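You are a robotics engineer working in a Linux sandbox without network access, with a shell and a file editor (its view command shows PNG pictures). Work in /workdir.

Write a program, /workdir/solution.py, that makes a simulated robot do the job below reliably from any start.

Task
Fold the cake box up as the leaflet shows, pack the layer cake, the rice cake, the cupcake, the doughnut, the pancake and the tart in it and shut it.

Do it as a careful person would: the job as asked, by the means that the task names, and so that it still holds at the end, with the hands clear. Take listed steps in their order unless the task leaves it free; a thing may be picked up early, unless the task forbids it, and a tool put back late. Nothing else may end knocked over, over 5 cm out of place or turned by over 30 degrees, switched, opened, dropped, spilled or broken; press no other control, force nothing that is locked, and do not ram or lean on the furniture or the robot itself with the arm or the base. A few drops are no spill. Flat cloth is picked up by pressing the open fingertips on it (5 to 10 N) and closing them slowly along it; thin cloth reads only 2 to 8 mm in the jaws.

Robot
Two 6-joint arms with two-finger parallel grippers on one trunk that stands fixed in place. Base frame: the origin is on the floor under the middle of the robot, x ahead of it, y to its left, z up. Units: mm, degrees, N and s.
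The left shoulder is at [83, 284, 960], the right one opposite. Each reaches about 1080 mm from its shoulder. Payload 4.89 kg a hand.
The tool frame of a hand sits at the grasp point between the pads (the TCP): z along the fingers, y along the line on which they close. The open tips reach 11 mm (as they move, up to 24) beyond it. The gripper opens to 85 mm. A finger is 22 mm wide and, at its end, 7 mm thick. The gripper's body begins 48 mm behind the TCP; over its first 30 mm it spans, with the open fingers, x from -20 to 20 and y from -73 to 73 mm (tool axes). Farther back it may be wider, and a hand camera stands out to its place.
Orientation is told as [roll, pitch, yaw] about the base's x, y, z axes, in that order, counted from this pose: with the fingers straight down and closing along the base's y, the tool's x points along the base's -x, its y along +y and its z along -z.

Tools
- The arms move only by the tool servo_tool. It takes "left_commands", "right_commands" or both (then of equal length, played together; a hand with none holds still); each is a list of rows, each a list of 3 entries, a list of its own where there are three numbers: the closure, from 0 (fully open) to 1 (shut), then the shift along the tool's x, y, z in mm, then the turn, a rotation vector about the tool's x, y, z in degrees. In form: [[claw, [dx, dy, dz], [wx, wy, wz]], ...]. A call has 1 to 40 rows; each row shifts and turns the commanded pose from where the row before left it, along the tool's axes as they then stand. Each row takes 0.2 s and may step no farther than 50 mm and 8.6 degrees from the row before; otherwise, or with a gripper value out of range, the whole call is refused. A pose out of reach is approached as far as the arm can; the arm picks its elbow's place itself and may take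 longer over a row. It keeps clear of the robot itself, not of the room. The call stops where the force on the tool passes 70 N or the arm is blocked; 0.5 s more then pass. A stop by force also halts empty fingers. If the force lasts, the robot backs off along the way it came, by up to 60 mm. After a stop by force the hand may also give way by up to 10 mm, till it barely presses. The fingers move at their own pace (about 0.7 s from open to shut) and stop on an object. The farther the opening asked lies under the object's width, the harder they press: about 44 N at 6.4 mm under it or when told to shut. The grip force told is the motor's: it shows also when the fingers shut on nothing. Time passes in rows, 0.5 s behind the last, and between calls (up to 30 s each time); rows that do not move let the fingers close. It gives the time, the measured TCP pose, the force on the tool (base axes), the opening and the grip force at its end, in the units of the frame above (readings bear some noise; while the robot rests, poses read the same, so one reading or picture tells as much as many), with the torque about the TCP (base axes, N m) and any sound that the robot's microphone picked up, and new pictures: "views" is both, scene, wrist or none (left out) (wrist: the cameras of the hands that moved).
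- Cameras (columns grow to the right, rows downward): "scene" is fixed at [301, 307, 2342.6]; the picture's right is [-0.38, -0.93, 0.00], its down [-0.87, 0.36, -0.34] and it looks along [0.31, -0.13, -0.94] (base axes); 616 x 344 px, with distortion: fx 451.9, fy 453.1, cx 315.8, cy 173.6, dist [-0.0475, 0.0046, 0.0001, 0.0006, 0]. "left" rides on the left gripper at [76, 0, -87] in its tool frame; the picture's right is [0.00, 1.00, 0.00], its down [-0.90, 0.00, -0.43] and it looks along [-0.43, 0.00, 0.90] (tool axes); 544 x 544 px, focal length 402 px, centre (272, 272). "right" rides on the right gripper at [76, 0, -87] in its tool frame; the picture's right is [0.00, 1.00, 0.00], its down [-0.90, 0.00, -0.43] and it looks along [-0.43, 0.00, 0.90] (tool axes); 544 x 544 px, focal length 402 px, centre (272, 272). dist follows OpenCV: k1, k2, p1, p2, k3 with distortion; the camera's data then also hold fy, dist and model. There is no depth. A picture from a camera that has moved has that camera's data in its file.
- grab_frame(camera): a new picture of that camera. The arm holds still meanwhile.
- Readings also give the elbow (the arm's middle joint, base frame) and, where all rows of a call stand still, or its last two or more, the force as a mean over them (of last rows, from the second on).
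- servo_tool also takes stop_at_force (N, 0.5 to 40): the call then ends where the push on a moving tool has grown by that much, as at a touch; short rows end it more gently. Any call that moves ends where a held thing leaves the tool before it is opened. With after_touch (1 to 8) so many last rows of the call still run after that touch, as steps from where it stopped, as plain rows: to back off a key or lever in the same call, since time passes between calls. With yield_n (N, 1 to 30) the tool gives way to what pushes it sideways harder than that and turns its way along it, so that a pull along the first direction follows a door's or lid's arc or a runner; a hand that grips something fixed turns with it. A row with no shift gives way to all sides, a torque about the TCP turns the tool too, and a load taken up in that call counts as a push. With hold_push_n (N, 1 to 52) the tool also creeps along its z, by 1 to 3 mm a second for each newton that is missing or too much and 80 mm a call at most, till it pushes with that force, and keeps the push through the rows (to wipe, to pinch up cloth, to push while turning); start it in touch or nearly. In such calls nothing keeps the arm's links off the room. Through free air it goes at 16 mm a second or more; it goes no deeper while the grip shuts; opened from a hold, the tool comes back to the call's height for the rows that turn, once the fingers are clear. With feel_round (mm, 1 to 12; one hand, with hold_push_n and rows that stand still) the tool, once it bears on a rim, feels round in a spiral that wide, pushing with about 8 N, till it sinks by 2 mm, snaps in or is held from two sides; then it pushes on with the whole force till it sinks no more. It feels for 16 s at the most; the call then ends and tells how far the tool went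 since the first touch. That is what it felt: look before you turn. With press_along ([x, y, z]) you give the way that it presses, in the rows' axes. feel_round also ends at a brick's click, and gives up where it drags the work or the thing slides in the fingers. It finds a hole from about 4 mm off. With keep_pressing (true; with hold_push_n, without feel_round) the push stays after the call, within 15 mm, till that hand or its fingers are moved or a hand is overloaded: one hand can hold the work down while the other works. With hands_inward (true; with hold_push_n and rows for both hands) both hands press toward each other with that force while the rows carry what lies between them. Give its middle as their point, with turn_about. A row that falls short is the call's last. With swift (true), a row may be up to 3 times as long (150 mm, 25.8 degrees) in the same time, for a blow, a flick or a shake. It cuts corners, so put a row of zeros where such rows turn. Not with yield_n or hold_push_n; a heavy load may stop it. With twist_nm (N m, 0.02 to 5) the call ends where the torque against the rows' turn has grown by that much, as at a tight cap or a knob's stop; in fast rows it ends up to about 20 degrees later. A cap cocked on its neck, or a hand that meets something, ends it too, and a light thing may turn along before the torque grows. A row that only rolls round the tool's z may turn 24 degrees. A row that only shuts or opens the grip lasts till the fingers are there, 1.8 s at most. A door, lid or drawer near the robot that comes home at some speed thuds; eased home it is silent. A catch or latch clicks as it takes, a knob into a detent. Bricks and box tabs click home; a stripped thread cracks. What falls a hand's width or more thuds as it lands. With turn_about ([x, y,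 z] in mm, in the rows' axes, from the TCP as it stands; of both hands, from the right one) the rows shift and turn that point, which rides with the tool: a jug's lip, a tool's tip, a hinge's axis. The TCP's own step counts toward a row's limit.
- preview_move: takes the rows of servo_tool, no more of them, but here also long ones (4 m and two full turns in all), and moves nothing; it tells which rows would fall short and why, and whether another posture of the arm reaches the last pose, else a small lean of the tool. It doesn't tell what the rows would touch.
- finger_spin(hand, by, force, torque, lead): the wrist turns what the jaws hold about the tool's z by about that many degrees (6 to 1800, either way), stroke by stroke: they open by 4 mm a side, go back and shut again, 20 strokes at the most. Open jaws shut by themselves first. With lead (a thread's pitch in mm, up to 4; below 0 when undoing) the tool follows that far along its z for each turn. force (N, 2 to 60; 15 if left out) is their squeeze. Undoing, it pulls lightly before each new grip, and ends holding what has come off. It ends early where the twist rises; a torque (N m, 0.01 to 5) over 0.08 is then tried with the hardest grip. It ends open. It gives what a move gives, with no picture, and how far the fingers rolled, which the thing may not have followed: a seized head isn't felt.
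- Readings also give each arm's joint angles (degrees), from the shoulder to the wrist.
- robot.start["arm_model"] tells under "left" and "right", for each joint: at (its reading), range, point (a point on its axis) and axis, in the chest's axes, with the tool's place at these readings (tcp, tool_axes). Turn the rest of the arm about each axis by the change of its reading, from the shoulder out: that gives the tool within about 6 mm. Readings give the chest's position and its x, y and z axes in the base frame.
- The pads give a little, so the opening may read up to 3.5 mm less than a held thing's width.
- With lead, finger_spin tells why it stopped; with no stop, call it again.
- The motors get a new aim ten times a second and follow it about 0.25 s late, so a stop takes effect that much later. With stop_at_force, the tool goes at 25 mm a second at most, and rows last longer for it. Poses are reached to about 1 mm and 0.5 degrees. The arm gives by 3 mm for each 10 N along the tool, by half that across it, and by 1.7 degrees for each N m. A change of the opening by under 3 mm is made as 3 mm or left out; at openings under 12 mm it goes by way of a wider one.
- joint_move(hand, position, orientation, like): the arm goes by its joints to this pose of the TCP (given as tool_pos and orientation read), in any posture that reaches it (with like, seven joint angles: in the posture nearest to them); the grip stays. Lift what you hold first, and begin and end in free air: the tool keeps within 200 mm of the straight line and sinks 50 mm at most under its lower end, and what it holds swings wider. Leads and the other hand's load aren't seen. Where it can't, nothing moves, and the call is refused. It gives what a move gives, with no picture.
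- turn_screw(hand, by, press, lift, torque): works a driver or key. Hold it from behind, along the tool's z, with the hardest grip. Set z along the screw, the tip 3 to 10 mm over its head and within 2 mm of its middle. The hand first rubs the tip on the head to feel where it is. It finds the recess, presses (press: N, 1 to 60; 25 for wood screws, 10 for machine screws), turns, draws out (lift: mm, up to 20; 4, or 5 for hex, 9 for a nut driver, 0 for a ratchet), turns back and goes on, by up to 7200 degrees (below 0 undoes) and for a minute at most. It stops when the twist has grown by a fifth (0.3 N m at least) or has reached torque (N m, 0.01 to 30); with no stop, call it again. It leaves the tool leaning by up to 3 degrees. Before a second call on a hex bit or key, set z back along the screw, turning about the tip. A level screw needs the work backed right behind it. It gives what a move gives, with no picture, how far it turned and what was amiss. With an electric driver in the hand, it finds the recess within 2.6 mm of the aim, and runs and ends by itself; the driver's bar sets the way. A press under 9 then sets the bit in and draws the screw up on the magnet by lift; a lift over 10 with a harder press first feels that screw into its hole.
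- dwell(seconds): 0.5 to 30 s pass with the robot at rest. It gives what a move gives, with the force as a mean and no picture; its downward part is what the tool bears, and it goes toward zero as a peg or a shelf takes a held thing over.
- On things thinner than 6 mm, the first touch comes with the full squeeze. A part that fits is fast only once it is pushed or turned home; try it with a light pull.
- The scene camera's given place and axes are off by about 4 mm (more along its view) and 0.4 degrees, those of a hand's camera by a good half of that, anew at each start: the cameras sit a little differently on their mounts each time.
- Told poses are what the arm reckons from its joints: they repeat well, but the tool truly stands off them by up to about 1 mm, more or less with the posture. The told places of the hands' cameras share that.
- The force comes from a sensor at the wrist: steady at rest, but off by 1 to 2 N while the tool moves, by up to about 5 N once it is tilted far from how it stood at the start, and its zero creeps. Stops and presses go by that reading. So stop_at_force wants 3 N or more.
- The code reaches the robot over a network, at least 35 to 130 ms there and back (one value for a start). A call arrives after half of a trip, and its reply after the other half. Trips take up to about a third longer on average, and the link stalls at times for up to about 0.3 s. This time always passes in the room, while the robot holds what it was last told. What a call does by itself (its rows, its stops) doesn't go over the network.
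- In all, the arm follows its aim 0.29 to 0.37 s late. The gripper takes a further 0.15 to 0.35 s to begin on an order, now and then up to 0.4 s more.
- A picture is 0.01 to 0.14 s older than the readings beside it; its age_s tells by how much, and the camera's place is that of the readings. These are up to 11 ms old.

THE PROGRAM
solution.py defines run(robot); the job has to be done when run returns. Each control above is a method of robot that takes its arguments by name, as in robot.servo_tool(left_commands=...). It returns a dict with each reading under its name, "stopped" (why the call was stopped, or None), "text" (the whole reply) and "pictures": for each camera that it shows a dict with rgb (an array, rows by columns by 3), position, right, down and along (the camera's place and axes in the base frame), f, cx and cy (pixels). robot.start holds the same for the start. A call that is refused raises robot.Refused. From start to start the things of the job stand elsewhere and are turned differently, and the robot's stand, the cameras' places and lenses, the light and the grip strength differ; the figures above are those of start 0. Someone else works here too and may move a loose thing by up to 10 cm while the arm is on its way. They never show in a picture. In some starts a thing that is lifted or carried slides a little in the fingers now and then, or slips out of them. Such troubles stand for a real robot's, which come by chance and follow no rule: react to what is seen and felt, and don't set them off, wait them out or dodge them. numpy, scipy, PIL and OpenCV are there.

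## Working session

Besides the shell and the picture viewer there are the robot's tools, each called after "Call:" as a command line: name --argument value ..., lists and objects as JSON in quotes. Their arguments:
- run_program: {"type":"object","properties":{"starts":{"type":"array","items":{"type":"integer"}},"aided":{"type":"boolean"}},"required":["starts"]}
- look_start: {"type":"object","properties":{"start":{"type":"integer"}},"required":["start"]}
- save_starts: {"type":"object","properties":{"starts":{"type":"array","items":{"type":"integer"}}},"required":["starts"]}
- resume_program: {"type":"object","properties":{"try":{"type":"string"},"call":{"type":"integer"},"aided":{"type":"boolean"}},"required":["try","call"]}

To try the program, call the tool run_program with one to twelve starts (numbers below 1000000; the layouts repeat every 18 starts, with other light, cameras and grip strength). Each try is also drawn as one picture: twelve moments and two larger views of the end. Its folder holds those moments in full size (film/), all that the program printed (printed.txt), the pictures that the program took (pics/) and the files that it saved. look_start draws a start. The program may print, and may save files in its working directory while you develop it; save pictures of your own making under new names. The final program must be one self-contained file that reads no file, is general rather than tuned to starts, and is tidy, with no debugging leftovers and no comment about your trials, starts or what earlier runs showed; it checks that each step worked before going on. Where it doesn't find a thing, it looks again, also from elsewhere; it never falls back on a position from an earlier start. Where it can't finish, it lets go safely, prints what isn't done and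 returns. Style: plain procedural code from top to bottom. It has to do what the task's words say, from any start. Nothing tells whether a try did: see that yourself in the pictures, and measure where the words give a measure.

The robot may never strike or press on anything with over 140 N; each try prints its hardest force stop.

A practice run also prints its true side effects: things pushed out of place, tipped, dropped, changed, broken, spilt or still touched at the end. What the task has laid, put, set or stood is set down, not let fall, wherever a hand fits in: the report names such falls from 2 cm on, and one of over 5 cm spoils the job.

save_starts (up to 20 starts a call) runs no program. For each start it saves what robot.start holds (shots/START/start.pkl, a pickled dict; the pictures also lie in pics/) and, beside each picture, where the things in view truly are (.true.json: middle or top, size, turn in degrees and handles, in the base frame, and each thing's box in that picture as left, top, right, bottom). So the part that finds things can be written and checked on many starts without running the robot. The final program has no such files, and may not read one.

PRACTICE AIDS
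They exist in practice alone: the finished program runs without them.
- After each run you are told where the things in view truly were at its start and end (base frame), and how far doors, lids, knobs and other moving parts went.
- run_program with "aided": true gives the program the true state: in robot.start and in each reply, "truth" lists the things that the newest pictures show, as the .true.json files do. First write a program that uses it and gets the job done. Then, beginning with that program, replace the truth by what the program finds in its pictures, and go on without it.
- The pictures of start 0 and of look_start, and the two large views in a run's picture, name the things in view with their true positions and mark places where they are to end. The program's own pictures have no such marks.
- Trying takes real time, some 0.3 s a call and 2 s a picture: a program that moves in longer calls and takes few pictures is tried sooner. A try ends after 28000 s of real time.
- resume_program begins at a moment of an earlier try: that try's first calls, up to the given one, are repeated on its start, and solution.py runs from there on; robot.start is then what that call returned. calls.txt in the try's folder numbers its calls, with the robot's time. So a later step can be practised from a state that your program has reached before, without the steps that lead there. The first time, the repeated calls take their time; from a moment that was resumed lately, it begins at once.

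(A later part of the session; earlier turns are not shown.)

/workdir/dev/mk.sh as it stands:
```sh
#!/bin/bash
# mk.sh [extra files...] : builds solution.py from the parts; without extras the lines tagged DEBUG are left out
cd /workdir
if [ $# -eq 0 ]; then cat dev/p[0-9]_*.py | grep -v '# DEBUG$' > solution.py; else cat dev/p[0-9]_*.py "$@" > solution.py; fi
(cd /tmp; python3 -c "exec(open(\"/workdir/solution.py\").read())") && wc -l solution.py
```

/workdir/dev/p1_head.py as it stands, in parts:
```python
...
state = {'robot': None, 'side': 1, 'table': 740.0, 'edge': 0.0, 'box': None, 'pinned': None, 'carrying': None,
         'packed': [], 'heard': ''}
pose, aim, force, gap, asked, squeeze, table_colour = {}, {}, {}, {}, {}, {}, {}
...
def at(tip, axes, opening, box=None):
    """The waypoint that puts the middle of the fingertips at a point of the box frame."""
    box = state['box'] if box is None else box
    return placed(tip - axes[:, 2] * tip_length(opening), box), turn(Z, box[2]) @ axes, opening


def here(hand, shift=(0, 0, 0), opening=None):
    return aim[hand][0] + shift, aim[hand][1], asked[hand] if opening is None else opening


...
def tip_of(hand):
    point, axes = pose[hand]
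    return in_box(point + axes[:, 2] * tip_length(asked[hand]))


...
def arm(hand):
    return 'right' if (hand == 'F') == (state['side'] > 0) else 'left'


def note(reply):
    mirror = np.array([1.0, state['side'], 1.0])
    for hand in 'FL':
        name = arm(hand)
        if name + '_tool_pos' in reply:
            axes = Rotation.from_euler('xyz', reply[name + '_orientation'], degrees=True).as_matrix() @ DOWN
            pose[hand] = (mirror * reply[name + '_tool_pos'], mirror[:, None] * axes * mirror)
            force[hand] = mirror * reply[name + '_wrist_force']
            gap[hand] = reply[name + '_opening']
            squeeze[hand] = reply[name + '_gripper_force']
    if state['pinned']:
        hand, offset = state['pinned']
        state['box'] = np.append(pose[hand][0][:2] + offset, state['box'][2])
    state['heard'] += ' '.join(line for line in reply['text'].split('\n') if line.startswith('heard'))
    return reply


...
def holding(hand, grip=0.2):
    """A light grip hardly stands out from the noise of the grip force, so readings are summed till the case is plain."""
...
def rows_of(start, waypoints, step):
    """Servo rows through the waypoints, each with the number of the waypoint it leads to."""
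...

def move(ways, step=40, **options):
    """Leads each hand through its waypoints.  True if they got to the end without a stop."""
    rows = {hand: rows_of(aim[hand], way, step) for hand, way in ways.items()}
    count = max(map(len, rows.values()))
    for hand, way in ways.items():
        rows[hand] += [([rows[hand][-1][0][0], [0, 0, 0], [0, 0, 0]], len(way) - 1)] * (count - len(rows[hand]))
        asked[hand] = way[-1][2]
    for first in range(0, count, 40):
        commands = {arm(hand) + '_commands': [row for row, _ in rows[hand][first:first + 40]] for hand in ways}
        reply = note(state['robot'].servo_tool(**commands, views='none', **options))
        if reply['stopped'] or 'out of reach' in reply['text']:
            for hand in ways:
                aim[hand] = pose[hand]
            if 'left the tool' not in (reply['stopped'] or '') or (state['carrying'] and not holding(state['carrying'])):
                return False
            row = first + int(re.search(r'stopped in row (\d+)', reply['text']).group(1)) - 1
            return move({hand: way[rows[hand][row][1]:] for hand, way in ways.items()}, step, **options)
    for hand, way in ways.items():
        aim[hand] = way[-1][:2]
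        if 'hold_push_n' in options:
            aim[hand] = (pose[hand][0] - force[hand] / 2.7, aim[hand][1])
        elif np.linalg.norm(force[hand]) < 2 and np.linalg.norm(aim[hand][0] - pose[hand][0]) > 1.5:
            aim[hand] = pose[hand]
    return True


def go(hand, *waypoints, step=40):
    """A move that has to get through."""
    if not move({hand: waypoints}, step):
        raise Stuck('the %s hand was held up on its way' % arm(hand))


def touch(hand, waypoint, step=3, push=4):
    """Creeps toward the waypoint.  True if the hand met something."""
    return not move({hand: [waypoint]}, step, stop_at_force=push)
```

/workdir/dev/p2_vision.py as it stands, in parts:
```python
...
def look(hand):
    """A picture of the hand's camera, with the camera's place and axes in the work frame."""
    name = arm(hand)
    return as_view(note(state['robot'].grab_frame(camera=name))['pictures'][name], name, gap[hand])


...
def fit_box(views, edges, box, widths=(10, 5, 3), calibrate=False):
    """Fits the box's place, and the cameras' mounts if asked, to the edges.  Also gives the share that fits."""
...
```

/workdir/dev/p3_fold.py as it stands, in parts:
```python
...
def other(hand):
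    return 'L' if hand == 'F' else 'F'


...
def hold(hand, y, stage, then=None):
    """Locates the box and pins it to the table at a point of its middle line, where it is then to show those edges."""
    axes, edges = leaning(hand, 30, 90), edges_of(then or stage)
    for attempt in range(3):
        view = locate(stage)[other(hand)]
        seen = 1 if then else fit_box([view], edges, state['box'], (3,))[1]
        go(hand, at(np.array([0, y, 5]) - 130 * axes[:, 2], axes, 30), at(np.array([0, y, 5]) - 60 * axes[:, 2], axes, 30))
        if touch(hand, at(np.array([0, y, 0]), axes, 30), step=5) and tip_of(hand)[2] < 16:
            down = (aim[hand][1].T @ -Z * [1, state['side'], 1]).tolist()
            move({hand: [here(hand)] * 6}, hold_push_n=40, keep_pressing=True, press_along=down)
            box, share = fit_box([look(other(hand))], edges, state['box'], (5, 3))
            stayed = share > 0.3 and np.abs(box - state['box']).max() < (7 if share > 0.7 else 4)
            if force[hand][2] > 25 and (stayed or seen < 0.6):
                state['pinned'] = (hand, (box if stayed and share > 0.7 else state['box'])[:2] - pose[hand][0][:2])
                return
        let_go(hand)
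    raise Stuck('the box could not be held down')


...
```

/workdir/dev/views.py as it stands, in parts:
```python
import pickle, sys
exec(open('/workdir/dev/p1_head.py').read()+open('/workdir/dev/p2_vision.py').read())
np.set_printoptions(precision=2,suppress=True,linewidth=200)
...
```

```bash
cd /workdir && python3 - <<'EOF'
p='dev/p1_head.py'
s=open(p).read()
old=s[s.index("def move(ways, step=40, **options):"):s.index("    for hand, way in ways.items():\n        aim[hand] = way[-1][:2]")]
new='''def move(ways, step=40, resumes=8, **options):
    """Leads each hand through its waypoints.  True if they got to the end."""
    rows = {hand: rows_of(aim[hand], way, step) for hand, way in ways.items()}
    count = max(map(len, rows.values()))
    for hand, way in ways.items():
        rows[hand] += [([rows[hand][-1][0][0], [0, 0, 0], [0, 0, 0]], len(way) - 1)] * (count - len(rows[hand]))
        asked[hand] = way[-1][2]
    for first in range(0, count, 40):
        commands = {arm(hand) + '_commands': [row for row, _ in rows[hand][first:first + 40]] for hand in ways}
        reply = note(state['robot'].servo_tool(**commands, views='none', **options))
        if reply['stopped'] or 'out of reach' in reply['text']:
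            for hand in ways:
                aim[hand] = pose[hand]
            if not (resumes and may_go_on(ways, reply)):
                return False
            row = first + int(re.search(r'stopped in row (\\d+)', reply['text']).group(1)) - 1
            return move({hand: way[rows[hand][row][1]:] for hand, way in ways.items()}, step, resumes - 1, **options)
'''
s=s.replace(old,new)
s=s.replace('''def go(hand, *waypoints, step=40):''','''def may_go_on(hands, reply):
    """After a stop: a cake may only have stirred in the fingers, or a jolt may have eased the hand that pins the box."""
    holder = state['pinned'] and state['pinned'][0]
    if holder and holder not in hands and '(%s hand)' % arm(holder) in reply['text']:
        spot, aim[holder] = here(holder), pose[holder]
        return bear_down(holder, spot)
    return 'left the tool' in (reply['stopped'] or '') and (not state['carrying'] or holding(state['carrying']))


def go(hand, *waypoints, step=40):''')
s+='''

def bear_down(hand, waypoint):
    """Feels for the card at the waypoint and presses it onto the table.  The press lasts while the other hand works."""
    if not touch(hand, waypoint, step=5) or tip_of(hand)[2] > 16:
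        return False
    down = (aim[hand][1].T @ -Z * [1, state['side'], 1]).tolist()
    move({hand: [here(hand)] * 6}, hold_push_n=40, keep_pressing=True, press_along=down)
    return force[hand][2] > 25
'''
s=s.replace('''    if state['pinned']:
        hand, offset = state['pinned']''','''    if state['pinned'] and force[state['pinned'][0]][2] > 15:
        hand, offset = state['pinned']''')
open(p,'w').write(s)

p='dev/p3_fold.py'
s=open(p).read()
old=s[s.index("        if touch(hand, at(np.array([0, y, 0]), axes, 30), step=5) and tip_of(hand)[2] < 16:"):s.index("                state['pinned'] = (hand, (box if stayed")]
new='''        if bear_down(hand, at(np.array([0, y, 0]), axes, 30)):
            box, share = fit_box([look(other(hand))], edges, state['box'], (5, 3))
            stayed = share > 0.3 and np.abs(box - state['box']).max() < (7 if share > 0.7 else 4)
            if stayed or seen < 0.6:
'''
s=s.replace(old,new)
open(p,'w').write(s)
EOF
diff good061/p1_head.py dev/p1_head.py; diff good061/p3_fold.py dev/p3_fold.py
# holder force range while pinned, over the logs
grep -h "" runs/062_start7[4-7]/log.txt | awk 'NR<3'; grep -h "stopped in row" runs/05[0-3]*/trace.txt runs/04*/printed.txt 2>/dev/null | sed 's/[0-9.]\+/N/g' | sort | uniq -c | sort -rn | head
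```

```text
134c134
<     if state['pinned']:
---
>     if state['pinned'] and force[state['pinned'][0]][2] > 15:
176,177c176,177
< def move(ways, step=40, **options):
<     """Leads each hand through its waypoints.  True if they got to the end without a stop."""
---
> def move(ways, step=40, resumes=8, **options):
>     """Leads each hand through its waypoints.  True if they got to the end."""
189c189
<             if 'left the tool' not in (reply['stopped'] or '') or (state['carrying'] and not holding(state['carrying'])):
---
>             if not (resumes and may_go_on(ways, reply)):
192c192
<             return move({hand: way[rows[hand][row][1]:] for hand, way in ways.items()}, step, **options)
---
>             return move({hand: way[rows[hand][row][1]:] for hand, way in ways.items()}, step, resumes - 1, **options)
201a202,210
> def may_go_on(hands, reply):
>     """After a stop: a cake may only have stirred in the fingers, or a jolt may have eased the hand that pins the box."""
>     holder = state['pinned'] and state['pinned'][0]
>     if holder and holder not in hands and '(%s hand)' % arm(holder) in reply['text']:
>         spot, aim[holder] = here(holder), pose[holder]
>         return bear_down(holder, spot)
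>     return 'left the tool' in (reply['stopped'] or '') and (not state['carrying'] or holding(state['carrying']))
> 
> 
210a220,228
> 
> 
> def bear_down(hand, waypoint):
>     """Feels for the card at the waypoint and presses it onto the table.  The press lasts while the other hand works."""
>     if not touch(hand, waypoint, step=5) or tip_of(hand)[2] > 16:
>         return False
>     down = (aim[hand][1].T @ -Z * [1, state['side'], 1]).tolist()
>     move({hand: [here(hand)] * 6}, hold_push_n=40, keep_pressing=True, press_along=down)
>     return force[hand][2] > 25
114,116c114
<         if touch(hand, at(np.array([0, y, 0]), axes, 30), step=5) and tip_of(hand)[2] < 16:
<             down = (aim[hand][1].T @ -Z * [1, state['side'], 1]).tolist()
<             move({hand: [here(hand)] * 6}, hold_push_n=40, keep_pressing=True, press_along=down)
---
>         if bear_down(hand, at(np.array([0, y, 0]), axes, 30)):
119c117
<             if force[hand][2] > 25 and (stayed or seen < 0.6):
---
>             if stayed or seen < 0.6:
4 5.8 find_blank/take_stock [ 838. -115.   26.] F[-195.7   46.4  389. ][-0.   0.9 -0.8] g85.3/0.1 L[-54.5 333.5 388.7][-0.4 -0.2 -0.9] g85.3/0.0 
5 8.3 calibrate/look_over_ [ 838. -115.   26.] F[ -0.4 -88.5 231.5][0.4 0.5 0.3] g85.3/0.0 L[  0.1 211.3 232.3][-1.2  0.  -0.1] g85.3/0.0 
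     31     stopped in row N (left hand): the held thing left the tool; the commanded pose is now the measured one
     24     stopped in row N (right hand): the held thing left the tool; the commanded pose is now the measured one
      2    ! stopped in row N (left hand): the force on the tool passed its limit at N N (the readings are from after the stop); the commanded pose is now the measured one
```

```bash
cd /workdir && python3 - <<'EOF'
p='dev/p1_head.py'
s=open(p).read()
s=s.replace("resumes=8","resumes=20")
old=s[s.index("            if not (resumes and may_go_on(ways, reply)):"):s.index("            return move({hand: way[rows[hand][row][1]:]")]
new='''            stop = re.search(r'stopped in row (\\d+) \\((\\w+) hand\\): (.*)', reply['text'])
            if not (stop and resumes and may_go_on(ways, *stop.groups()[1:])):
                return False
            row = first + int(stop.group(1)) - 1
'''
s=s.replace(old,new)
old=s[s.index("def may_go_on(hands, reply):"):s.index("def go(hand, *waypoints, step=40):")]
new='''def may_go_on(hands, stopped_arm, reason):
    """After a stop: a cake may only have stirred in the fingers, or a jolt may have eased the hand that pins the box."""
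    if 'left the tool' in reason:
        return not state['carrying'] or holding(state['carrying'])
    holder = state['pinned'] and state['pinned'][0]
    if not holder or holder in hands or arm(holder) != stopped_arm:
        return False
    spot, aim[holder] = here(holder), pose[holder]
    return bear_down(holder, spot)


'''
s=s.replace(old,new)
s=s.replace("    if not touch(hand, waypoint, step=5) or tip_of(hand)[2] > 16:\n        return False\n","    touch(hand, waypoint, step=5)\n    if tip_of(hand)[2] > 16:\n        return False\n")
open(p,'w').write(s)
EOF
sed -n 174,235p dev/p1_head.py; grep -rh "stopped in row" runs/0[2-5]*/printed.txt runs/05*/trace.txt 2>/dev/null | sed 's/[0-9.]\+/N/g' | sed 's/.*stopped in row/stopped in row/' | cut -c1-110 | sort | uniq -c | sort -rn | head -12; grep -rl "left the tool" runs/*/calls.txt | head -3
```

```text
def move(ways, step=40, resumes=20, **options):
    """Leads each hand through its waypoints.  True if they got to the end."""
    rows = {hand: rows_of(aim[hand], way, step) for hand, way in ways.items()}
    count = max(map(len, rows.values()))
    for hand, way in ways.items():
        rows[hand] += [([rows[hand][-1][0][0], [0, 0, 0], [0, 0, 0]], len(way) - 1)] * (count - len(rows[hand]))
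        asked[hand] = way[-1][2]
    for first in range(0, count, 40):
        commands = {arm(hand) + '_commands': [row for row, _ in rows[hand][first:first + 40]] for hand in ways}
        reply = note(state['robot'].servo_tool(**commands, views='none', **options))
        if reply['stopped'] or 'out of reach' in reply['text']:
            for hand in ways:
                aim[hand] = pose[hand]
            stop = re.search(r'stopped in row (\d+) \((\w+) hand\): (.*)', reply['text'])
            if not (stop and resumes and may_go_on(ways, *stop.groups()[1:])):
                return False
            row = first + int(stop.group(1)) - 1
            return move({hand: way[rows[hand][row][1]:] for hand, way in ways.items()}, step, resumes - 1, **options)
    for hand, way in ways.items():
        aim[hand] = way[-1][:2]
        if 'hold_push_n' in options:
            aim[hand] = (pose[hand][0] - force[hand] / 2.7, aim[hand][1])
        elif np.linalg.norm(force[hand]) < 2 and np.linalg.norm(aim[hand][0] - pose[hand][0]) > 1.5:
            aim[hand] = pose[hand]
    return True


def may_go_on(hands, stopped_arm, reason):
    """After a stop: a cake may only have stirred in the fingers, or a jolt may have eased the hand that pins the box."""
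    if 'left the tool' in reason:
        return not state['carrying'] or holding(state['carrying'])
    holder = state['pinned'] and state['pinned'][0]
    if not holder or holder in hands or arm(holder) != stopped_arm:
        return False
    spot, aim[holder] = here(holder), pose[holder]
    return bear_down(holder, spot)


def go(hand, *waypoints, step=40):
    """A move that has to get through."""
    if not move({hand: waypoints}, step):
        raise Stuck('the %s hand was held up on its way' % arm(hand))


def touch(hand, waypoint, step=3, push=4):
    """Creeps toward the waypoint.  True if the hand met something."""
    return not move({hand: [waypoint]}, step, stop_at_force=push)


def bear_down(hand, waypoint):
    """Feels for the card at the waypoint and presses it onto the table.  The press lasts while the other hand works."""
    touch(hand, waypoint, step=5)
    if tip_of(hand)[2] > 16:
        return False
    down = (aim[hand][1].T @ -Z * [1, state['side'], 1]).tolist()
    move({hand: [here(hand)] * 6}, hold_push_n=40, keep_pressing=True, press_along=down)
    return force[hand][2] > 25
     34 stopped in row N (right hand): the held thing left the tool; the commanded pose is now the measured one
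     32 stopped in row N (left hand): the held thing left the tool; the commanded pose is now the measured one
      3 stopped in row N (left hand): the force on the tool passed its limit at N N (the readings are from after the s
```

```bash
cd /workdir && dev/mk.sh dev/debug.py
```

```text
1235 solution.py
```

Call:
run_program --starts '[78,86,87,88,89,90,91,92,93,94,95,96]' --aided true

```text
start 78: the program ran to its end; ended at 869 s after 403 calls; force stops 0; side effects: none; picture: runs/063_start78/film.png
truly, at the start (base frame, mm): cake box middle [767.0, 5.0, 741.0], turned -161.0 degrees; layer cake middle [711.0, 414.0, 765.0], turned -85.0 degrees; cake box inside top [767.0, 3.0, 743.0], turned -161.0 degrees; rice cake middle [755.0, -373.0, 765.0], turned -153.0 degrees; cupcake middle [796.0, 407.0, 767.0], turned -97.0 degrees; doughnut middle [781.0, -455.0, 760.0], turned -165.0 degrees; pancake middle [881.0, 401.0, 761.0], turned -82.0 degrees; tart middle [807.0, -536.0, 761.0], turned -150.0 degrees; cake box right lid wing middle [729.0, -229.0, 741.0], turned to 0.0 degrees (shut 90.0, open 0.0); cake box lid flap middle [863.0, -282.0, 741.0], turned to 0.0 degrees (shut 90.0, open 0.0); cake box lid middle [832.0, -191.0, 741.0], turned to 0.0 degrees (shut 90.0, open 0.0); leaf board middle [781.0, -455.0, 745.0], turned -160.0 degrees; cake box right back ear middle [686.0, -133.0, 741.0], turned to 0.0 degrees (shut 90.0, open 0.0); cake box inner wall middle [716.0, 156.0, 741.0], turned to 0.0 degrees (shut 90.0, open 0.0); cake box back wall middle [800.0, -96.0, 741.0], turned to -0.0 degrees (shut 90.0, open 0.0); cake box right front ear middle [618.0, 68.0, 741.0], turned to -0.0 degrees (shut 90.0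, open 0.0)
truly, at the end (base frame, mm): cake box inside top [705.0, 61.0, 743.0], turned -179.0 degrees; cake box lid middle [705.0, 56.0, 787.0], turned to 94.3 degrees (shut 90.0, open 0.0); cake box back wall middle [706.0, -20.0, 766.0], turned to 87.6 degrees (shut 90.0, open 0.0); cake box wall top middle [704.0, 141.0, 789.0], turned to 93.6 degrees (shut 90.0, open 0.0); cake box right lid wing middle [616.0, 58.0, 769.0], turned to 99.9 degrees (shut 90.0, open 0.0); cake box left lid wing middle [794.0, 59.0, 769.0], turned to 98.9 degrees (shut 90.0, open 0.0); cake box right side middle [609.0, 62.0, 766.0], turned to 91.2 degrees (shut 90.0, open 0.0); cake box left side middle [801.0, 64.0, 766.0], turned to 89.7 degrees (shut 90.0, open 0.0); cake box lid flap middle [704.0, 133.0, 765.0], turned to 85.4 degrees (shut 90.0, open 0.0); cake box inner wall middle [704.0, 138.0, 765.0], turned to 85.6 degrees (shut 90.0, open 0.0); cake box front wall middle [704.0, 145.0, 766.0], turned to 89.4 degrees (shut 90.0, open 0.0); leaf board middle [770.0, -459.0, 745.0], turned -155.0 degrees
truly, parts that move: cake box right lid wing turns from 90 (shut) to 0 (open) degrees: 0 at the start, -0.7 to 170.2 on the way, 99.9 at the end; cake box lid flap turns from 90 (shut) to 0 (open) degrees: 0 at the start, 0 to 103.3 on the way, 85.4 at the end; cake box lid turns from 90 (shut) to 0 (open) degrees: 0 at the start, -0.4 to 94.3 on the way, 94.3 at the end; cake box right back ear turns from 90 (shut) to 0 (open) degrees: 0 at the start, -27.9 to 162.1 on the way, 91.3 at the end; cake box inner wall turns from 90 (shut) to 0 (open) degrees: 0 at the start, 0 to 110 on the way, 85.6 at the end; cake box back wall turns from 90 (shut) to 0 (open) degrees: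 -0 at the start, -0 to 90.7 on the way, 87.6 at the end; cake box right front ear turns from 90 (shut) to 0 (open) degrees: -0 at the start, -27.9 to 159.6 on the way, 89.6 at the end; cake box wall top turns from 90 (shut) to 0 (open) degrees: -0 at the start, -0 to 97.9 on the way, 93.6 at the end
The box is folded, packed and shut.

start 86: the program ran to its end; ended at 840 s after 395 calls; force stops 0; side effects: none; picture: runs/063_start86/film.png
truly, at the start (base frame, mm): cake box middle [818.0, 131.0, 741.0], turned 170.0 degrees; layer cake middle [751.0, 419.0, 765.0], turned -31.0 degrees; cake box inside top [818.0, 129.0, 743.0], turned 170.0 degrees; rice cake middle [829.0, -448.0, 765.0], turned -17.0 degrees; cupcake middle [807.0, 483.0, 767.0], turned -43.0 degrees; doughnut middle [867.0, -372.0, 760.0], turned -29.0 degrees; pancake middle [862.0, 548.0, 761.0], turned -28.0 degrees; tart middle [905.0, -295.0, 761.0], turned -14.0 degrees; cake box right front ear middle [718.0, 257.0, 741.0], turned to -0.0 degrees (shut 90.0, open 0.0); cake box inner wall middle [845.0, 288.0, 741.0], turned to 0.0 degrees (shut 90.0, open 0.0); cake box wall top middle [841.0, 262.0, 741.0], turned to -0.0 degrees (shut 90.0, open 0.0); leaf board middle [807.0, 483.0, 745.0], turned -38.0 degrees; cake box front wall middle [836.0, 235.0, 741.0], turned to -0.0 degrees (shut 90.0, open 0.0); cake box right side middle [699.0, 151.0, 741.0], turned to 0.0 degrees (shut 90.0, open 0.0); cake box right back ear middle [682.0, 47.0, 741.0], turned to 0.0 degrees (shut 90.0, open 0.0); cake box left front ear middle [955.0, 216.0, 741.0], turned to -0.0 degrees (shut 90.0, open 0.0)
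truly, at the end (base frame, mm): cake box middle [708.0, 81.0, 741.0], turned 179.0 degrees; cake box inside top [708.0, 79.0, 743.0], turned 179.0 degrees; cake box lid middle [708.0, 74.0, 787.0], turned to 93.9 degrees (shut 90.0, open 0.0); cake box back wall middle [707.0, -2.0, 766.0], turned to 87.9 degrees (shut 90.0, open 0.0); cake box wall top middle [709.0, 160.0, 789.0], turned to 92.8 degrees (shut 90.0, open 0.0); cake box right back ear middle [637.0, 5.0, 766.0], turned to 93.1 degrees (shut 90.0, open 0.0); cake box right lid wing middle [618.0, 78.0, 769.0], turned to 98.1 degrees (shut 90.0, open 0.0); cake box left lid wing middle [797.0, 76.0, 769.0], turned to 99.4 degrees (shut 90.0, open 0.0); cake box right side middle [611.0, 82.0, 766.0], turned to 89.7 degrees (shut 90.0, open 0.0); cake box left side middle [804.0, 80.0, 766.0], turned to 89.6 degrees (shut 90.0, open 0.0); cake box lid flap middle [708.0, 151.0, 765.0], turned to 85.9 degrees (shut 90.0, open 0.0); cake box inner wall middle [708.0, 156.0, 766.0], turned to 86.4 degrees (shut 90.0, open 0.0); cake box front wall middle [709.0, 163.0, 766.0], turned to 89.4 degrees (shut 90.0, open 0.0); cake box right front ear middle [641.0, 160.0, 766.0], turned to 89.6 degrees (shut 90.0, open 0.0); leaf board middle [867.0, -372.0, 745.0], turned -24.0 degrees; box leaflet middle [1110.0, 56.0, 873.0], turned -94.0 degrees
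truly, parts that move: cake box right front ear turns from 90 (shut) to 0 (open) degrees: -0 at the start, -38 to 159.6 on the way, 89.6 at the end; cake box inner wall turns from 90 (shut) to 0 (open) degrees: 0 at the start, 0 to 108.7 on the way, 86.4 at the end; cake box wall top turns from 90 (shut) to 0 (open) degrees: -0 at the start, -0 to 98.1 on the way, 92.8 at the end; cake box front wall turns from 90 (shut) to 0 (open) degrees: -0 at the start, -0 to 90.5 on the way, 89.4 at the end; cake box right side turns from 90 (shut) to 0 (open) degrees: 0 at the start, -0.1 to 149 on the way, 89.7 at the end; cake box right back ear turns from 90 (shut) to 0 (open) degrees: 0 at the start, -38 to 161 on the way, 93.1 at the end; cake box left front ear turns from 90 (shut) to 0 (open) degrees: -0 at the start, -27.9 to 154.4 on the way, 89.6 at the end; cake box right lid wing turns from 90 (shut) to 0 (open) degrees: 0 at the start, -0.3 to 167.2 on the way, 98.1 at the end
The box is folded, packed and shut.

start 87: the program ran to its end; ended at 824 s after 379 calls; force stops 0; side effects: none; picture: runs/063_start87/film.png
truly, at the start (base frame, mm): cake box middle [772.0, 45.0, 741.0], turned -161.0 degrees; layer cake middle [873.0, 461.0, 765.0], turned 106.0 degrees; cake box inside top [773.0, 44.0, 743.0], turned -161.0 degrees; rice cake middle [837.0, -469.0, 765.0], turned 47.0 degrees; cupcake middle [788.0, 451.0, 767.0], turned 94.0 degrees; doughnut middle [785.0, -401.0, 760.0], turned 35.0 degrees; pancake middle [703.0, 442.0, 761.0], turned 109.0 degrees; tart middle [733.0, -334.0, 761.0], turned 50.0 degrees; cake box right lid wing middle [736.0, -189.0, 741.0], turned to 0.0 degrees (shut 90.0, open 0.0); leaf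 board middle [785.0, -401.0, 745.0], turned 40.0 degrees; cake box right back ear middle [692.0, -93.0, 741.0], turned to 0.0 degrees (shut 90.0, open 0.0); cake box inner wall middle [720.0, 197.0, 741.0], turned to 0.0 degrees (shut 90.0, open 0.0); cake box wall top middle [729.0, 171.0, 741.0], turned to -0.0 degrees (shut 90.0, open 0.0); cake box right front ear middle [623.0, 108.0, 741.0], turned to -0.0 degrees (shut 90.0, open 0.0); cake box front wall middle [738.0, 145.0, 741.0], turned to -0.0 degrees (shut 90.0, open 0.0); cake box lid flap middle [870.0, -241.0, 741.0], turned to 0.0 degrees (shut 90.0, open 0.0)
truly, at the end (base frame, mm): cake box inside top [707.0, 84.0, 743.0], turned 179.0 degrees; cake box lid middle [707.0, 79.0, 786.0], turned to 94.7 degrees (shut 90.0, open 0.0); cake box back wall middle [705.0, 4.0, 766.0], turned to 87.6 degrees (shut 90.0, open 0.0); cake box wall top middle [708.0, 165.0, 789.0], turned to 94.7 degrees (shut 90.0, open 0.0); cake box right back ear middle [636.0, 9.0, 765.0], turned to 89.4 degrees (shut 90.0, open 0.0); cake box right lid wing middle [618.0, 83.0, 768.0], turned to 99.0 degrees (shut 90.0, open 0.0); cake box left lid wing middle [796.0, 80.0, 768.0], turned to 99.2 degrees (shut 90.0, open 0.0); cake box right side middle [610.0, 88.0, 766.0], turned to 90.0 degrees (shut 90.0, open 0.0); cake box left side middle [803.0, 84.0, 766.0], turned to 89.8 degrees (shut 90.0, open 0.0); cake box lid flap middle [708.0, 156.0, 764.0], turned to 85.0 degrees (shut 90.0, open 0.0); cake box inner wall middle [708.0, 161.0, 765.0], turned to 84.4 degrees (shut 90.0, open 0.0); cake box front wall middle [708.0, 168.0, 766.0], turned to 89.4 degrees (shut 90.0, open 0.0); cake box right front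 ear middle [641.0, 166.0, 766.0], turned to 89.6 degrees (shut 90.0, open 0.0); leaf board middle [779.0, -405.0, 745.0], turned 43.0 degrees; box leaflet middle [1127.0, 61.0, 873.0], turned -100.0 degrees
truly, parts that move: cake box right lid wing turns from 90 (shut) to 0 (open) degrees: 0 at the start, 0 to 168.9 on the way, 99 at the end; cake box right back ear turns from 90 (shut) to 0 (open) degrees: 0 at the start, -37.7 to 160.1 on the way, 89.4 at the end; cake box inner wall turns from 90 (shut) to 0 (open) degrees: 0 at the start, 0 to 108.4 on the way, 84.4 at the end; cake box wall top turns from 90 (shut) to 0 (open) degrees: -0 at the start, -0 to 98.2 on the way, 94.7 at the end; cake box right front ear turns from 90 (shut) to 0 (open) degrees: -0 at the start, -37.8 to 158.5 on the way, 89.6 at the end; cake box front wall turns from 90 (shut) to 0 (open) degrees: -0 at the start, -0 to 90.5 on the way, 89.4 at the end; cake box lid flap turns from 90 (shut) to 0 (open) degrees: 0 at the start, 0 to 104.2 on the way, 85 at the end; cake box right side turns from 90 (shut) to 0 (open) degrees: 0 at the start, 0 to 148.9 on the way, 90 at the end
The box is folded, packed and shut.

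start 88: the program ran to its end; ended at 849 s after 399 calls; force stops 0; side effects: none; picture: runs/063_start88/film.png
truly, at the start (base frame, mm): cake box middle [822.0, -41.0, 741.0], turned 7.0 degrees; layer cake middle [873.0, 411.0, 765.0], turned -8.0 degrees; cake box inside top [822.0, -39.0, 743.0], turned 7.0 degrees; rice cake middle [876.0, -476.0, 765.0], turned -12.0 degrees; cupcake middle [899.0, 492.0, 767.0], turned -20.0 degrees; doughnut middle [907.0, -397.0, 760.0], turned -24.0 degrees; pancake middle [925.0, 573.0, 761.0], turned -5.0 degrees; tart middle [938.0, -318.0, 761.0], turned -9.0 degrees
truly, at the end (base frame, mm): cake box middle [706.0, -66.0, 741.0], turned 0.0 degrees; layer cake middle [655.0, -30.0, 758.0], turned 1.0 degrees; cake box inside top [706.0, -65.0, 743.0], turned 0.0 degrees; rice cake middle [653.0, -97.0, 758.0], turned 1.0 degrees; cupcake middle [702.0, -26.0, 760.0], turned -24.0 degrees; doughnut middle [706.0, -90.0, 753.0], turned -25.0 degrees; pancake middle [754.0, -28.0, 754.0], turned 1.0 degrees; tart middle [759.0, -92.0, 754.0], turned -14.0 degrees; cake box lid middle [706.0, -59.0, 787.0], turned to 94.3 degrees (shut 90.0, open 0.0); cake box back wall middle [706.0, 16.0, 766.0], turned to 87.5 degrees (shut 90.0, open 0.0); cake box wall top middle [707.0, -145.0, 789.0], turned to 93.9 degrees (shut 90.0, open 0.0); cake box left back ear middle [636.0, 12.0, 765.0], turned to 89.4 degrees (shut 90.0, open 0.0); cake box right back ear middle [775.0, 13.0, 766.0], turned to 89.4 degrees (shut 90.0, open 0.0); cake box left lid wing middle [618.0, -62.0, 769.0], turned to 99.5 degrees (shut 90.0, open 0.0); cake box right lid wing middle [796.0, -61.0, 769.0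], turned to 98.9 degrees (shut 90.0, open 0.0); cake box left side middle [610.0, -67.0, 766.0], turned to 90.1 degrees (shut 90.0, open 0.0)
truly, parts that move: cake box left lid wing turns from 90 (shut) to 0 (open) degrees: 0 at the start, -0.5 to 170 on the way, 99.5 at the end; cake box left front ear turns from 90 (shut) to 0 (open) degrees: -0 at the start, -44 to 160.9 on the way, 89.6 at the end; cake box left side turns from 90 (shut) to 0 (open) degrees: 0 at the start, -0.8 to 150.4 on the way, 90.1 at the end; cake box left back ear turns from 90 (shut) to 0 (open) degrees: 0 at the start, -43.9 to 161.3 on the way, 89.4 at the end; cake box lid turns from 90 (shut) to 0 (open) degrees: 0 at the start, -1.2 to 94.3 on the way, 94.3 at the end; cake box lid flap turns from 90 (shut) to 0 (open) degrees: 0 at the start, 0 to 104.7 on the way, 85.3 at the end; cake box back wall turns from 90 (shut) to 0 (open) degrees: -0 at the start, -0 to 90.7 on the way, 87.5 at the end; cake box front wall turns from 90 (shut) to 0 (open) degrees: -0 at the start, -0 to 90.5 on the way, 89.4 at the end
The box is folded, packed and shut.

start 89: the program ran to its end; ended at 984 s after 466 calls; force stops 0; side effects: none; picture: runs/063_start89/film.png
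truly, at the start (base frame, mm): cake box middle [831.0, 92.0, 741.0], turned 176.0 degrees; layer cake middle [880.0, 560.0, 765.0], turned 138.0 degrees; cake box inside top [831.0, 90.0, 743.0], turned 176.0 degrees; rice cake middle [865.0, -367.0, 765.0], turned -167.0 degrees; cupcake middle [813.0, 508.0, 767.0], turned 126.0 degrees; doughnut middle [869.0, -452.0, 760.0], turned -179.0 degrees; pancake middle [746.0, 455.0, 761.0], turned 141.0 degrees; tart middle [874.0, -537.0, 761.0], turned -164.0 degrees; cake box right front ear middle [719.0, 208.0, 741.0], turned to -0.0 degrees (shut 90.0, open 0.0); cake box lid flap middle [808.0, -209.0, 741.0], turned to 0.0 degrees (shut 90.0, open 0.0); cake box right side middle [711.0, 101.0, 741.0], turned to 0.0 degrees (shut 90.0, open 0.0); leaf board middle [869.0, -452.0, 745.0], turned -174.0 degrees; cake box right lid wing middle [705.0, -108.0, 741.0], turned to 0.0 degrees (shut 90.0, open 0.0); cake box inner wall middle [843.0, 251.0, 741.0], turned to 0.0 degrees (shut 90.0, open 0.0); cake box wall top middle [841.0, 225.0, 741.0], turned to -0.0 degrees (shut 90.0, open 0.0); cake box lid middle [815.0, -114.0, 741.0], turned to 0.0 degrees (shut 90.0, open 0.0)
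truly, at the end (base frame, mm): cake box middle [706.0, 73.0, 741.0], turned -180.0 degrees; cake box inside top [706.0, 71.0, 743.0], turned -180.0 degrees; cake box lid middle [706.0, 66.0, 787.0], turned to 94.1 degrees (shut 90.0, open 0.0); cake box back wall middle [706.0, -10.0, 766.0], turned to 87.6 degrees (shut 90.0, open 0.0); cake box wall top middle [705.0, 151.0, 789.0], turned to 94.1 degrees (shut 90.0, open 0.0); cake box right lid wing middle [617.0, 68.0, 769.0], turned to 99.1 degrees (shut 90.0, open 0.0); cake box left lid wing middle [795.0, 69.0, 769.0], turned to 99.7 degrees (shut 90.0, open 0.0); cake box right side middle [610.0, 72.0, 766.0], turned to 91.4 degrees (shut 90.0, open 0.0); cake box left side middle [802.0, 74.0, 766.0], turned to 91.1 degrees (shut 90.0, open 0.0); cake box lid flap middle [705.0, 143.0, 765.0], turned to 85.6 degrees (shut 90.0, open 0.0); cake box inner wall middle [705.0, 148.0, 765.0], turned to 85.1 degrees (shut 90.0, open 0.0); cake box front wall middle [705.0, 155.0, 766.0], turned to 89.4 degrees (shut 90.0, open 0.0); leaf board middle [869.0, -452.0, 745.0], turned -174.0 degrees; box leaflet middle [1116.0, -25.0, 873.0], turned -104.0 degrees
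truly, parts that move: cake box right front ear turns from 90 (shut) to 0 (open) degrees: -0 at the start, -33.2 to 159.6 on the way, 89.6 at the end; cake box lid flap turns from 90 (shut) to 0 (open) degrees: 0 at the start, 0 to 103.8 on the way, 85.6 at the end; cake box right side turns from 90 (shut) to 0 (open) degrees: 0 at the start, -0.2 to 147.8 on the way, 91.4 at the end; cake box right lid wing turns from 90 (shut) to 0 (open) degrees: 0 at the start, 0 to 169.1 on the way, 99.1 at the end; cake box inner wall turns from 90 (shut) to 0 (open) degrees: 0 at the start, 0 to 109.1 on the way, 85.1 at the end; cake box wall top turns from 90 (shut) to 0 (open) degrees: -0 at the start, -0 to 98 on the way, 94.1 at the end; cake box lid turns from 90 (shut) to 0 (open) degrees: 0 at the start, -1.1 to 94.1 on the way, 94.1 at the end; cake box right back ear turns from 90 (shut) to 0 (open) degrees: 0 at the start, -33.1 to 163.8 on the way, 92 at the end
The box is folded, packed and shut.

start 90: the program ran to its end; ended at 881 s after 408 calls; force stops 0; side effects: none; picture: runs/063_start90/film.png
truly, at the start (base frame, mm): cake box middle [842.0, 8.0, 741.0], turned 17.0 degrees; layer cake middle [879.0, 631.0, 765.0], turned 155.0 degrees; cake box inside top [841.0, 10.0, 743.0], turned 17.0 degrees; rice cake middle [758.0, -331.0, 765.0], turned -52.0 degrees; cupcake middle [831.0, 561.0, 767.0], turned 143.0 degrees; doughnut middle [833.0, -290.0, 760.0], turned -64.0 degrees; pancake middle [782.0, 491.0, 761.0], turned 158.0 degrees; tart middle [908.0, -250.0, 761.0], turned -49.0 degrees; cake box left front ear middle [759.0, -130.0, 741.0], turned to -0.0 degrees (shut 90.0, open 0.0); cake box lid flap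 middle [751.0, 297.0, 741.0], turned to 0.0 degrees (shut 90.0, open 0.0); cake box left side middle [727.0, -28.0, 741.0], turned to 0.0 degrees (shut 90.0, open 0.0); cake box left lid wing middle [674.0, 175.0, 741.0], turned to 0.0 degrees (shut 90.0, open 0.0); cake box lid middle [780.0, 205.0, 741.0], turned to 0.0 degrees (shut 90.0, open 0.0); leaf board middle [833.0, -290.0, 745.0], turned -59.0 degrees; cake box left back ear middle [695.0, 72.0, 741.0], turned to 0.0 degrees (shut 90.0, open 0.0); cake box front wall middle [873.0, -93.0, 741.0], turned to -0.0 degrees (shut 90.0, open 0.0)
truly, at the end (base frame, mm): cake box middle [707.0, -54.0, 741.0], turned 1.0 degrees; layer cake middle [654.0, -19.0, 758.0], turned -179.0 degrees; cake box inside top [707.0, -52.0, 743.0], turned 1.0 degrees; rice cake middle [654.0, -84.0, 758.0], turned 1.0 degrees; cupcake middle [702.0, -14.0, 760.0], turned 134.0 degrees; doughnut middle [707.0, -78.0, 753.0], turned -71.0 degrees; pancake middle [754.0, -15.0, 754.0], turned -179.0 degrees; tart middle [760.0, -78.0, 754.0], turned -59.0 degrees; cake box lid middle [707.0, -47.0, 787.0], turned to 94.2 degrees (shut 90.0, open 0.0); cake box back wall middle [706.0, 29.0, 766.0], turned to 87.6 degrees (shut 90.0, open 0.0); cake box wall top middle [708.0, -132.0, 789.0], turned to 92.7 degrees (shut 90.0, open 0.0); cake box left back ear middle [636.0, 23.0, 766.0], turned to 90.8 degrees (shut 90.0, open 0.0); cake box right back ear middle [776.0, 25.0, 766.0], turned to 90.7 degrees (shut 90.0, open 0.0); cake box left lid wing middle [618.0, -51.0, 769.0], turned to 98.5 degrees (shut 90.0, open 0.0); cake box right lid wing middle [796.0, -48.0, 769.0], turned to 98.8 degrees (shut 90.0, open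 0.0); cake box left side middle [611.0, -55.0, 766.0], turned to 89.8 degrees (shut 90.0, open 0.0)
truly, parts that move: cake box left front ear turns from 90 (shut) to 0 (open) degrees: -0 at the start, -38.5 to 158.8 on the way, 89.6 at the end; cake box lid flap turns from 90 (shut) to 0 (open) degrees: 0 at the start, 0 to 103.4 on the way, 85.5 at the end; cake box left side turns from 90 (shut) to 0 (open) degrees: 0 at the start, -0.5 to 149.1 on the way, 89.8 at the end; cake box left lid wing turns from 90 (shut) to 0 (open) degrees: 0 at the start, -0.1 to 169.2 on the way, 98.5 at the end; cake box lid turns from 90 (shut) to 0 (open) degrees: 0 at the start, -1.4 to 94.2 on the way, 94.2 at the end; cake box left back ear turns from 90 (shut) to 0 (open) degrees: 0 at the start, -38.4 to 160.5 on the way, 90.8 at the end; cake box front wall turns from 90 (shut) to 0 (open) degrees: -0 at the start, -0 to 90.5 on the way, 89.4 at the end; cake box back wall turns from 90 (shut) to 0 (open) degrees: -0 at the start, -0 to 90.7 on the way, 87.6 at the end
The box is folded, packed and shut.

start 91: the program ran to its end; ended at 907 s after 432 calls; force stops 0; side effects: none; picture: runs/063_start91/film.png
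truly, at the start (base frame, mm): cake box middle [784.0, 136.0, 741.0], turned 169.0 degrees; layer cake middle [862.0, 413.0, 765.0], turned 65.0 degrees; cake box inside top [783.0, 134.0, 743.0], turned 169.0 degrees; rice cake middle [798.0, -318.0, 765.0], turned -73.0 degrees; cupcake middle [792.0, 461.0, 767.0], turned 53.0 degrees; doughnut middle [882.0, -307.0, 760.0], turned -85.0 degrees; pancake middle [722.0, 510.0, 761.0], turned 68.0 degrees; tart middle [967.0, -296.0, 761.0], turned -70.0 degrees; leaf board middle [792.0, 461.0, 745.0], turned 58.0 degrees; cake box right lid wing middle [637.0, -50.0, 741.0], turned to 0.0 degrees (shut 90.0, open 0.0); cake box lid flap middle [729.0, -161.0, 741.0], turned to 0.0 degrees (shut 90.0, open 0.0); cake box right front ear middle [685.0, 264.0, 741.0], turned to -0.0 degrees (shut 90.0, open 0.0); cake box inner wall middle [813.0, 293.0, 741.0], turned to 0.0 degrees (shut 90.0, open 0.0); cake box lid middle [746.0, -67.0, 741.0], turned to 0.0 degrees (shut 90.0, open 0.0); cake box wall top middle [808.0, 267.0, 741.0], turned to -0.0 degrees (shut 90.0, open 0.0); cake box right back ear middle [646.0, 55.0, 741.0], turned to 0.0 degrees (shut 90.0, open 0.0)
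truly, at the end (base frame, mm): cake box middle [708.0, 68.0, 741.0], turned 180.0 degrees; cake box inside top [708.0, 66.0, 743.0], turned 180.0 degrees; cake box lid middle [708.0, 61.0, 786.0], turned to 94.3 degrees (shut 90.0, open 0.0); cake box back wall middle [708.0, -15.0, 766.0], turned to 87.9 degrees (shut 90.0, open 0.0); cake box wall top middle [709.0, 146.0, 790.0], turned to 90.4 degrees (shut 90.0, open 0.0); cake box right back ear middle [638.0, -9.0, 766.0], turned to 93.3 degrees (shut 90.0, open 0.0); cake box right lid wing middle [619.0, 64.0, 768.0], turned to 99.5 degrees (shut 90.0, open 0.0); cake box left lid wing middle [797.0, 63.0, 768.0], turned to 99.6 degrees (shut 90.0, open 0.0); cake box right side middle [612.0, 68.0, 766.0], turned to 89.7 degrees (shut 90.0, open 0.0); cake box left side middle [805.0, 67.0, 766.0], turned to 89.7 degrees (shut 90.0, open 0.0); cake box lid flap middle [709.0, 138.0, 764.0], turned to 85.4 degrees (shut 90.0, open 0.0); cake box inner wall middle [709.0, 142.0, 766.0], turned to 88.8 degrees (shut 90.0, open 0.0); cake box front wall middle [709.0, 150.0, 766.0], turned to 89.4 degrees (shut 90.0, open 0.0); cake box right front ear middle [641.0, 146.0, 766.0], turned to 89.6 degrees (shut 90.0, open 0.0); leaf board middle [882.0, -307.0, 745.0], turned -80.0 degrees; box leaflet middle [1116.0, 8.0, 873.0], turned -102.0 degrees
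truly, parts that move: cake box right lid wing turns from 90 (shut) to 0 (open) degrees: 0 at the start, -0.6 to 169.5 on the way, 99.5 at the end; cake box lid flap turns from 90 (shut) to 0 (open) degrees: 0 at the start, 0 to 102.7 on the way, 85.4 at the end; cake box right front ear turns from 90 (shut) to 0 (open) degrees: -0 at the start, -38.8 to 157.8 on the way, 89.6 at the end; cake box inner wall turns from 90 (shut) to 0 (open) degrees: 0 at the start, 0 to 109 on the way, 88.8 at the end; cake box lid turns from 90 (shut) to 0 (open) degrees: 0 at the start, -1.2 to 94.3 on the way, 94.3 at the end; cake box wall top turns from 90 (shut) to 0 (open) degrees: -0 at the start, -0 to 98 on the way, 90.4 at the end; cake box right back ear turns from 90 (shut) to 0 (open) degrees: 0 at the start, -38.8 to 160.4 on the way, 93.3 at the end; cake box right side turns from 90 (shut) to 0 (open) degrees: 0 at the start, -0.5 to 149.1 on the way, 89.7 at the end
The box is folded, packed and shut.

start 92: the program ran to its end; ended at 864 s after 418 calls; force stops 0; side effects: none; picture: runs/063_start92/film.png
truly, at the start (base frame, mm): cake box middle [838.0, 115.0, 741.0], turned 154.0 degrees; layer cake middle [810.0, 428.0, 765.0], turned -34.0 degrees; cake box inside top [837.0, 114.0, 743.0], turned 154.0 degrees; rice cake middle [746.0, -427.0, 765.0], turned -20.0 degrees; cupcake middle [868.0, 490.0, 767.0], turned -46.0 degrees; doughnut middle [788.0, -353.0, 760.0], turned -32.0 degrees; pancake middle [927.0, 552.0, 761.0], turned -31.0 degrees; tart middle [829.0, -278.0, 761.0], turned -17.0 degrees; cake box lid flap middle [706.0, -157.0, 741.0], turned to 0.0 degrees (shut 90.0, open 0.0); cake box right lid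 wing middle [647.0, -25.0, 741.0], turned to 0.0 degrees (shut 90.0, open 0.0); cake box right side middle [729.0, 168.0, 741.0], turned to 0.0 degrees (shut 90.0, open 0.0); cake box right back ear middle [684.0, 73.0, 741.0], turned to 0.0 degrees (shut 90.0, open 0.0); cake box lid middle [748.0, -70.0, 741.0], turned to 0.0 degrees (shut 90.0, open 0.0); cake box right front ear middle [777.0, 264.0, 741.0], turned to -0.0 degrees (shut 90.0, open 0.0); cake box back wall middle [792.0, 20.0, 741.0], turned to -0.0 degrees (shut 90.0, open 0.0); cake box left lid wing middle [846.0, -122.0, 741.0], turned to 0.0 degrees (shut 90.0, open 0.0)
truly, at the end (base frame, mm): cake box middle [757.0, 88.0, 741.0], turned 180.0 degrees; cake box inside top [757.0, 87.0, 743.0], turned 180.0 degrees; cake box lid middle [757.0, 82.0, 787.0], turned to 93.7 degrees (shut 90.0, open 0.0); cake box back wall middle [757.0, 6.0, 766.0], turned to 88.1 degrees (shut 90.0, open 0.0); cake box wall top middle [757.0, 167.0, 790.0], turned to 88.1 degrees (shut 90.0, open 0.0); cake box right back ear middle [687.0, 12.0, 766.0], turned to 94.6 degrees (shut 90.0, open 0.0); cake box right lid wing middle [668.0, 84.0, 769.0], turned to 99.0 degrees (shut 90.0, open 0.0); cake box left lid wing middle [846.0, 84.0, 769.0], turned to 98.4 degrees (shut 90.0, open 0.0); cake box right side middle [660.0, 88.0, 766.0], turned to 89.6 degrees (shut 90.0, open 0.0); cake box left side middle [853.0, 88.0, 766.0], turned to 89.6 degrees (shut 90.0, open 0.0); cake box lid flap middle [757.0, 159.0, 765.0], turned to 86.1 degrees (shut 90.0, open 0.0); cake box inner wall middle [757.0, 163.0, 766.0], turned to 91.1 degrees (shut 90.0, open 0.0); cake box front wall middle [757.0, 170.0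, 766.0], turned to 89.4 degrees (shut 90.0, open 0.0); cake box right front ear middle [690.0, 167.0, 766.0], turned to 89.6 degrees (shut 90.0, open 0.0); leaf board middle [793.0, -356.0, 745.0], turned -29.0 degrees; box leaflet middle [1161.0, 19.0, 873.0], turned -100.0 degrees
truly, parts that move: cake box lid flap turns from 90 (shut) to 0 (open) degrees: 0 at the start, 0 to 102.2 on the way, 86.1 at the end; cake box right lid wing turns from 90 (shut) to 0 (open) degrees: 0 at the start, 0 to 168.7 on the way, 99 at the end; cake box right side turns from 90 (shut) to 0 (open) degrees: 0 at the start, 0 to 148.3 on the way, 89.6 at the end; cake box right back ear turns from 90 (shut) to 0 (open) degrees: 0 at the start, -35.3 to 161.7 on the way, 94.6 at the end; cake box lid turns from 90 (shut) to 0 (open) degrees: 0 at the start, -0.5 to 93.7 on the way, 93.7 at the end; cake box right front ear turns from 90 (shut) to 0 (open) degrees: -0 at the start, -35.3 to 159.3 on the way, 89.6 at the end; cake box back wall turns from 90 (shut) to 0 (open) degrees: -0 at the start, -0 to 90.7 on the way, 88.1 at the end; cake box left lid wing turns from 90 (shut) to 0 (open) degrees: 0 at the start, 0 to 167.8 on the way, 98.4 at the end
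The box is folded, packed and shut.

start 93: the program ran to its end; ended at 905 s after 440 calls; force stops 0; side effects: none; picture: runs/063_start93/film.png
truly, at the start (base frame, mm): cake box middle [738.0, -48.0, 741.0], turned 176.0 degrees; layer cake middle [772.0, 440.0, 765.0], turned -129.0 degrees; cake box inside top [738.0, -50.0, 743.0], turned 176.0 degrees; rice cake middle [963.0, -575.0, 765.0], turned 41.0 degrees; cupcake middle [828.0, 376.0, 767.0], turned -141.0 degrees; doughnut middle [918.0, -502.0, 760.0], turned 29.0 degrees; pancake middle [885.0, 312.0, 761.0], turned -126.0 degrees; tart middle [874.0, -430.0, 761.0], turned 44.0 degrees; cake box lid flap middle [717.0, -349.0, 741.0], turned to 0.0 degrees (shut 90.0, open 0.0); cake box lid middle [724.0, -254.0, 741.0], turned to 0.0 degrees (shut 90.0, open 0.0); cake box right lid wing middle [614.0, -249.0, 741.0], turned to 0.0 degrees (shut 90.0, open 0.0); cake box left lid wing middle [834.0, -264.0, 741.0], turned to 0.0 degrees (shut 90.0, open 0.0); cake box back wall middle [731.0, -153.0, 741.0], turned to -0.0 degrees (shut 90.0, open 0.0); leaf board middle [828.0, 376.0, 745.0], turned -136.0 degrees; cake box right back ear middle [611.0, -144.0, 741.0], turned to 0.0 degrees (shut 90.0, open 0.0); cake box left back ear middle [851.0, -161.0, 741.0], turned to 0.0 degrees (shut 90.0, open 0.0)
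truly, at the end (base frame, mm): cake box middle [708.0, 64.0, 741.0], turned -179.0 degrees; cake box inside top [708.0, 63.0, 743.0], turned -179.0 degrees; cake box lid middle [708.0, 58.0, 788.0], turned to 93.6 degrees (shut 90.0, open 0.0); cake box back wall middle [709.0, -18.0, 766.0], turned to 87.6 degrees (shut 90.0, open 0.0); cake box wall top middle [707.0, 143.0, 790.0], turned to 84.7 degrees (shut 90.0, open 0.0); cake box right back ear middle [639.0, -14.0, 766.0], turned to 91.2 degrees (shut 90.0, open 0.0); cake box right lid wing middle [619.0, 59.0, 770.0], turned to 99.9 degrees (shut 90.0, open 0.0); cake box left lid wing middle [797.0, 61.0, 769.0], turned to 98.2 degrees (shut 90.0, open 0.0); cake box right side middle [611.0, 63.0, 766.0], turned to 89.7 degrees (shut 90.0, open 0.0); cake box left side middle [804.0, 65.0, 766.0], turned to 89.5 degrees (shut 90.0, open 0.0); cake box lid flap middle [707.0, 135.0, 766.0], turned to 86.1 degrees (shut 90.0, open 0.0); cake box inner wall middle [707.0, 139.0, 767.0], turned to 94.4 degrees (shut 90.0, open 0.0); cake box front wall middle [707.0, 146.0, 766.0], turned to 89.4 degrees (shut 90.0, open 0.0); cake box right front ear middle [639.0, 142.0, 766.0], turned to 89.6 degrees (shut 90.0, open 0.0); leaf board middle [918.0, -502.0, 745.0], turned 34.0 degrees
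truly, parts that move: cake box lid flap turns from 90 (shut) to 0 (open) degrees: 0 at the start, 0 to 103.3 on the way, 86.1 at the end; cake box lid turns from 90 (shut) to 0 (open) degrees: 0 at the start, -0.4 to 93.6 on the way, 93.6 at the end; cake box right lid wing turns from 90 (shut) to 0 (open) degrees: 0 at the start, -0.4 to 170.2 on the way, 99.9 at the end; cake box left lid wing turns from 90 (shut) to 0 (open) degrees: 0 at the start, 0 to 167.4 on the way, 98.2 at the end; cake box back wall turns from 90 (shut) to 0 (open) degrees: -0 at the start, -0 to 90.7 on the way, 87.6 at the end; cake box right back ear turns from 90 (shut) to 0 (open) degrees: 0 at the start, -37 to 162.3 on the way, 91.2 at the end; cake box left back ear turns from 90 (shut) to 0 (open) degrees: 0 at the start, -25 to 159.5 on the way, 91.3 at the end; cake box right front ear turns from 90 (shut) to 0 (open) degrees: -0 at the start, -37 to 158 on the way, 89.6 at the end
The box is folded, packed and shut.

start 94: the program ran to its end; ended at 865 s after 412 calls; force stops 0; side effects: none; picture: runs/063_start94/film.png
truly, at the start (base frame, mm): cake box middle [738.0, 53.0, 741.0], turned 171.0 degrees; layer cake middle [756.0, 562.0, 765.0], turned -133.0 degrees; cake box inside top [737.0, 51.0, 743.0], turned 171.0 degrees; rice cake middle [827.0, -518.0, 765.0], turned 7.0 degrees; cupcake middle [807.0, 494.0, 767.0], turned -145.0 degrees; doughnut middle [831.0, -433.0, 760.0], turned -5.0 degrees; pancake middle [858.0, 426.0, 761.0], turned -130.0 degrees; tart middle [834.0, -348.0, 761.0], turned 10.0 degrees; cake box right front ear middle [635.0, 177.0, 741.0], turned to -0.0 degrees (shut 90.0, open 0.0); cake box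 inner wall middle [763.0, 211.0, 741.0], turned to -0.0 degrees (shut 90.0, open 0.0); cake box wall top middle [758.0, 184.0, 741.0], turned to -0.0 degrees (shut 90.0, open 0.0); cake box front wall middle [754.0, 157.0, 741.0], turned to -0.0 degrees (shut 90.0, open 0.0); cake box right lid wing middle [596.0, -137.0, 741.0], turned to 0.0 degrees (shut 90.0, open 0.0); cake box right side middle [619.0, 71.0, 741.0], turned to 0.0 degrees (shut 90.0, open 0.0); cake box right back ear middle [602.0, -33.0, 741.0], turned to 0.0 degrees (shut 90.0, open 0.0); cake box lid middle [705.0, -151.0, 741.0], turned to -0.0 degrees (shut 90.0, open 0.0)
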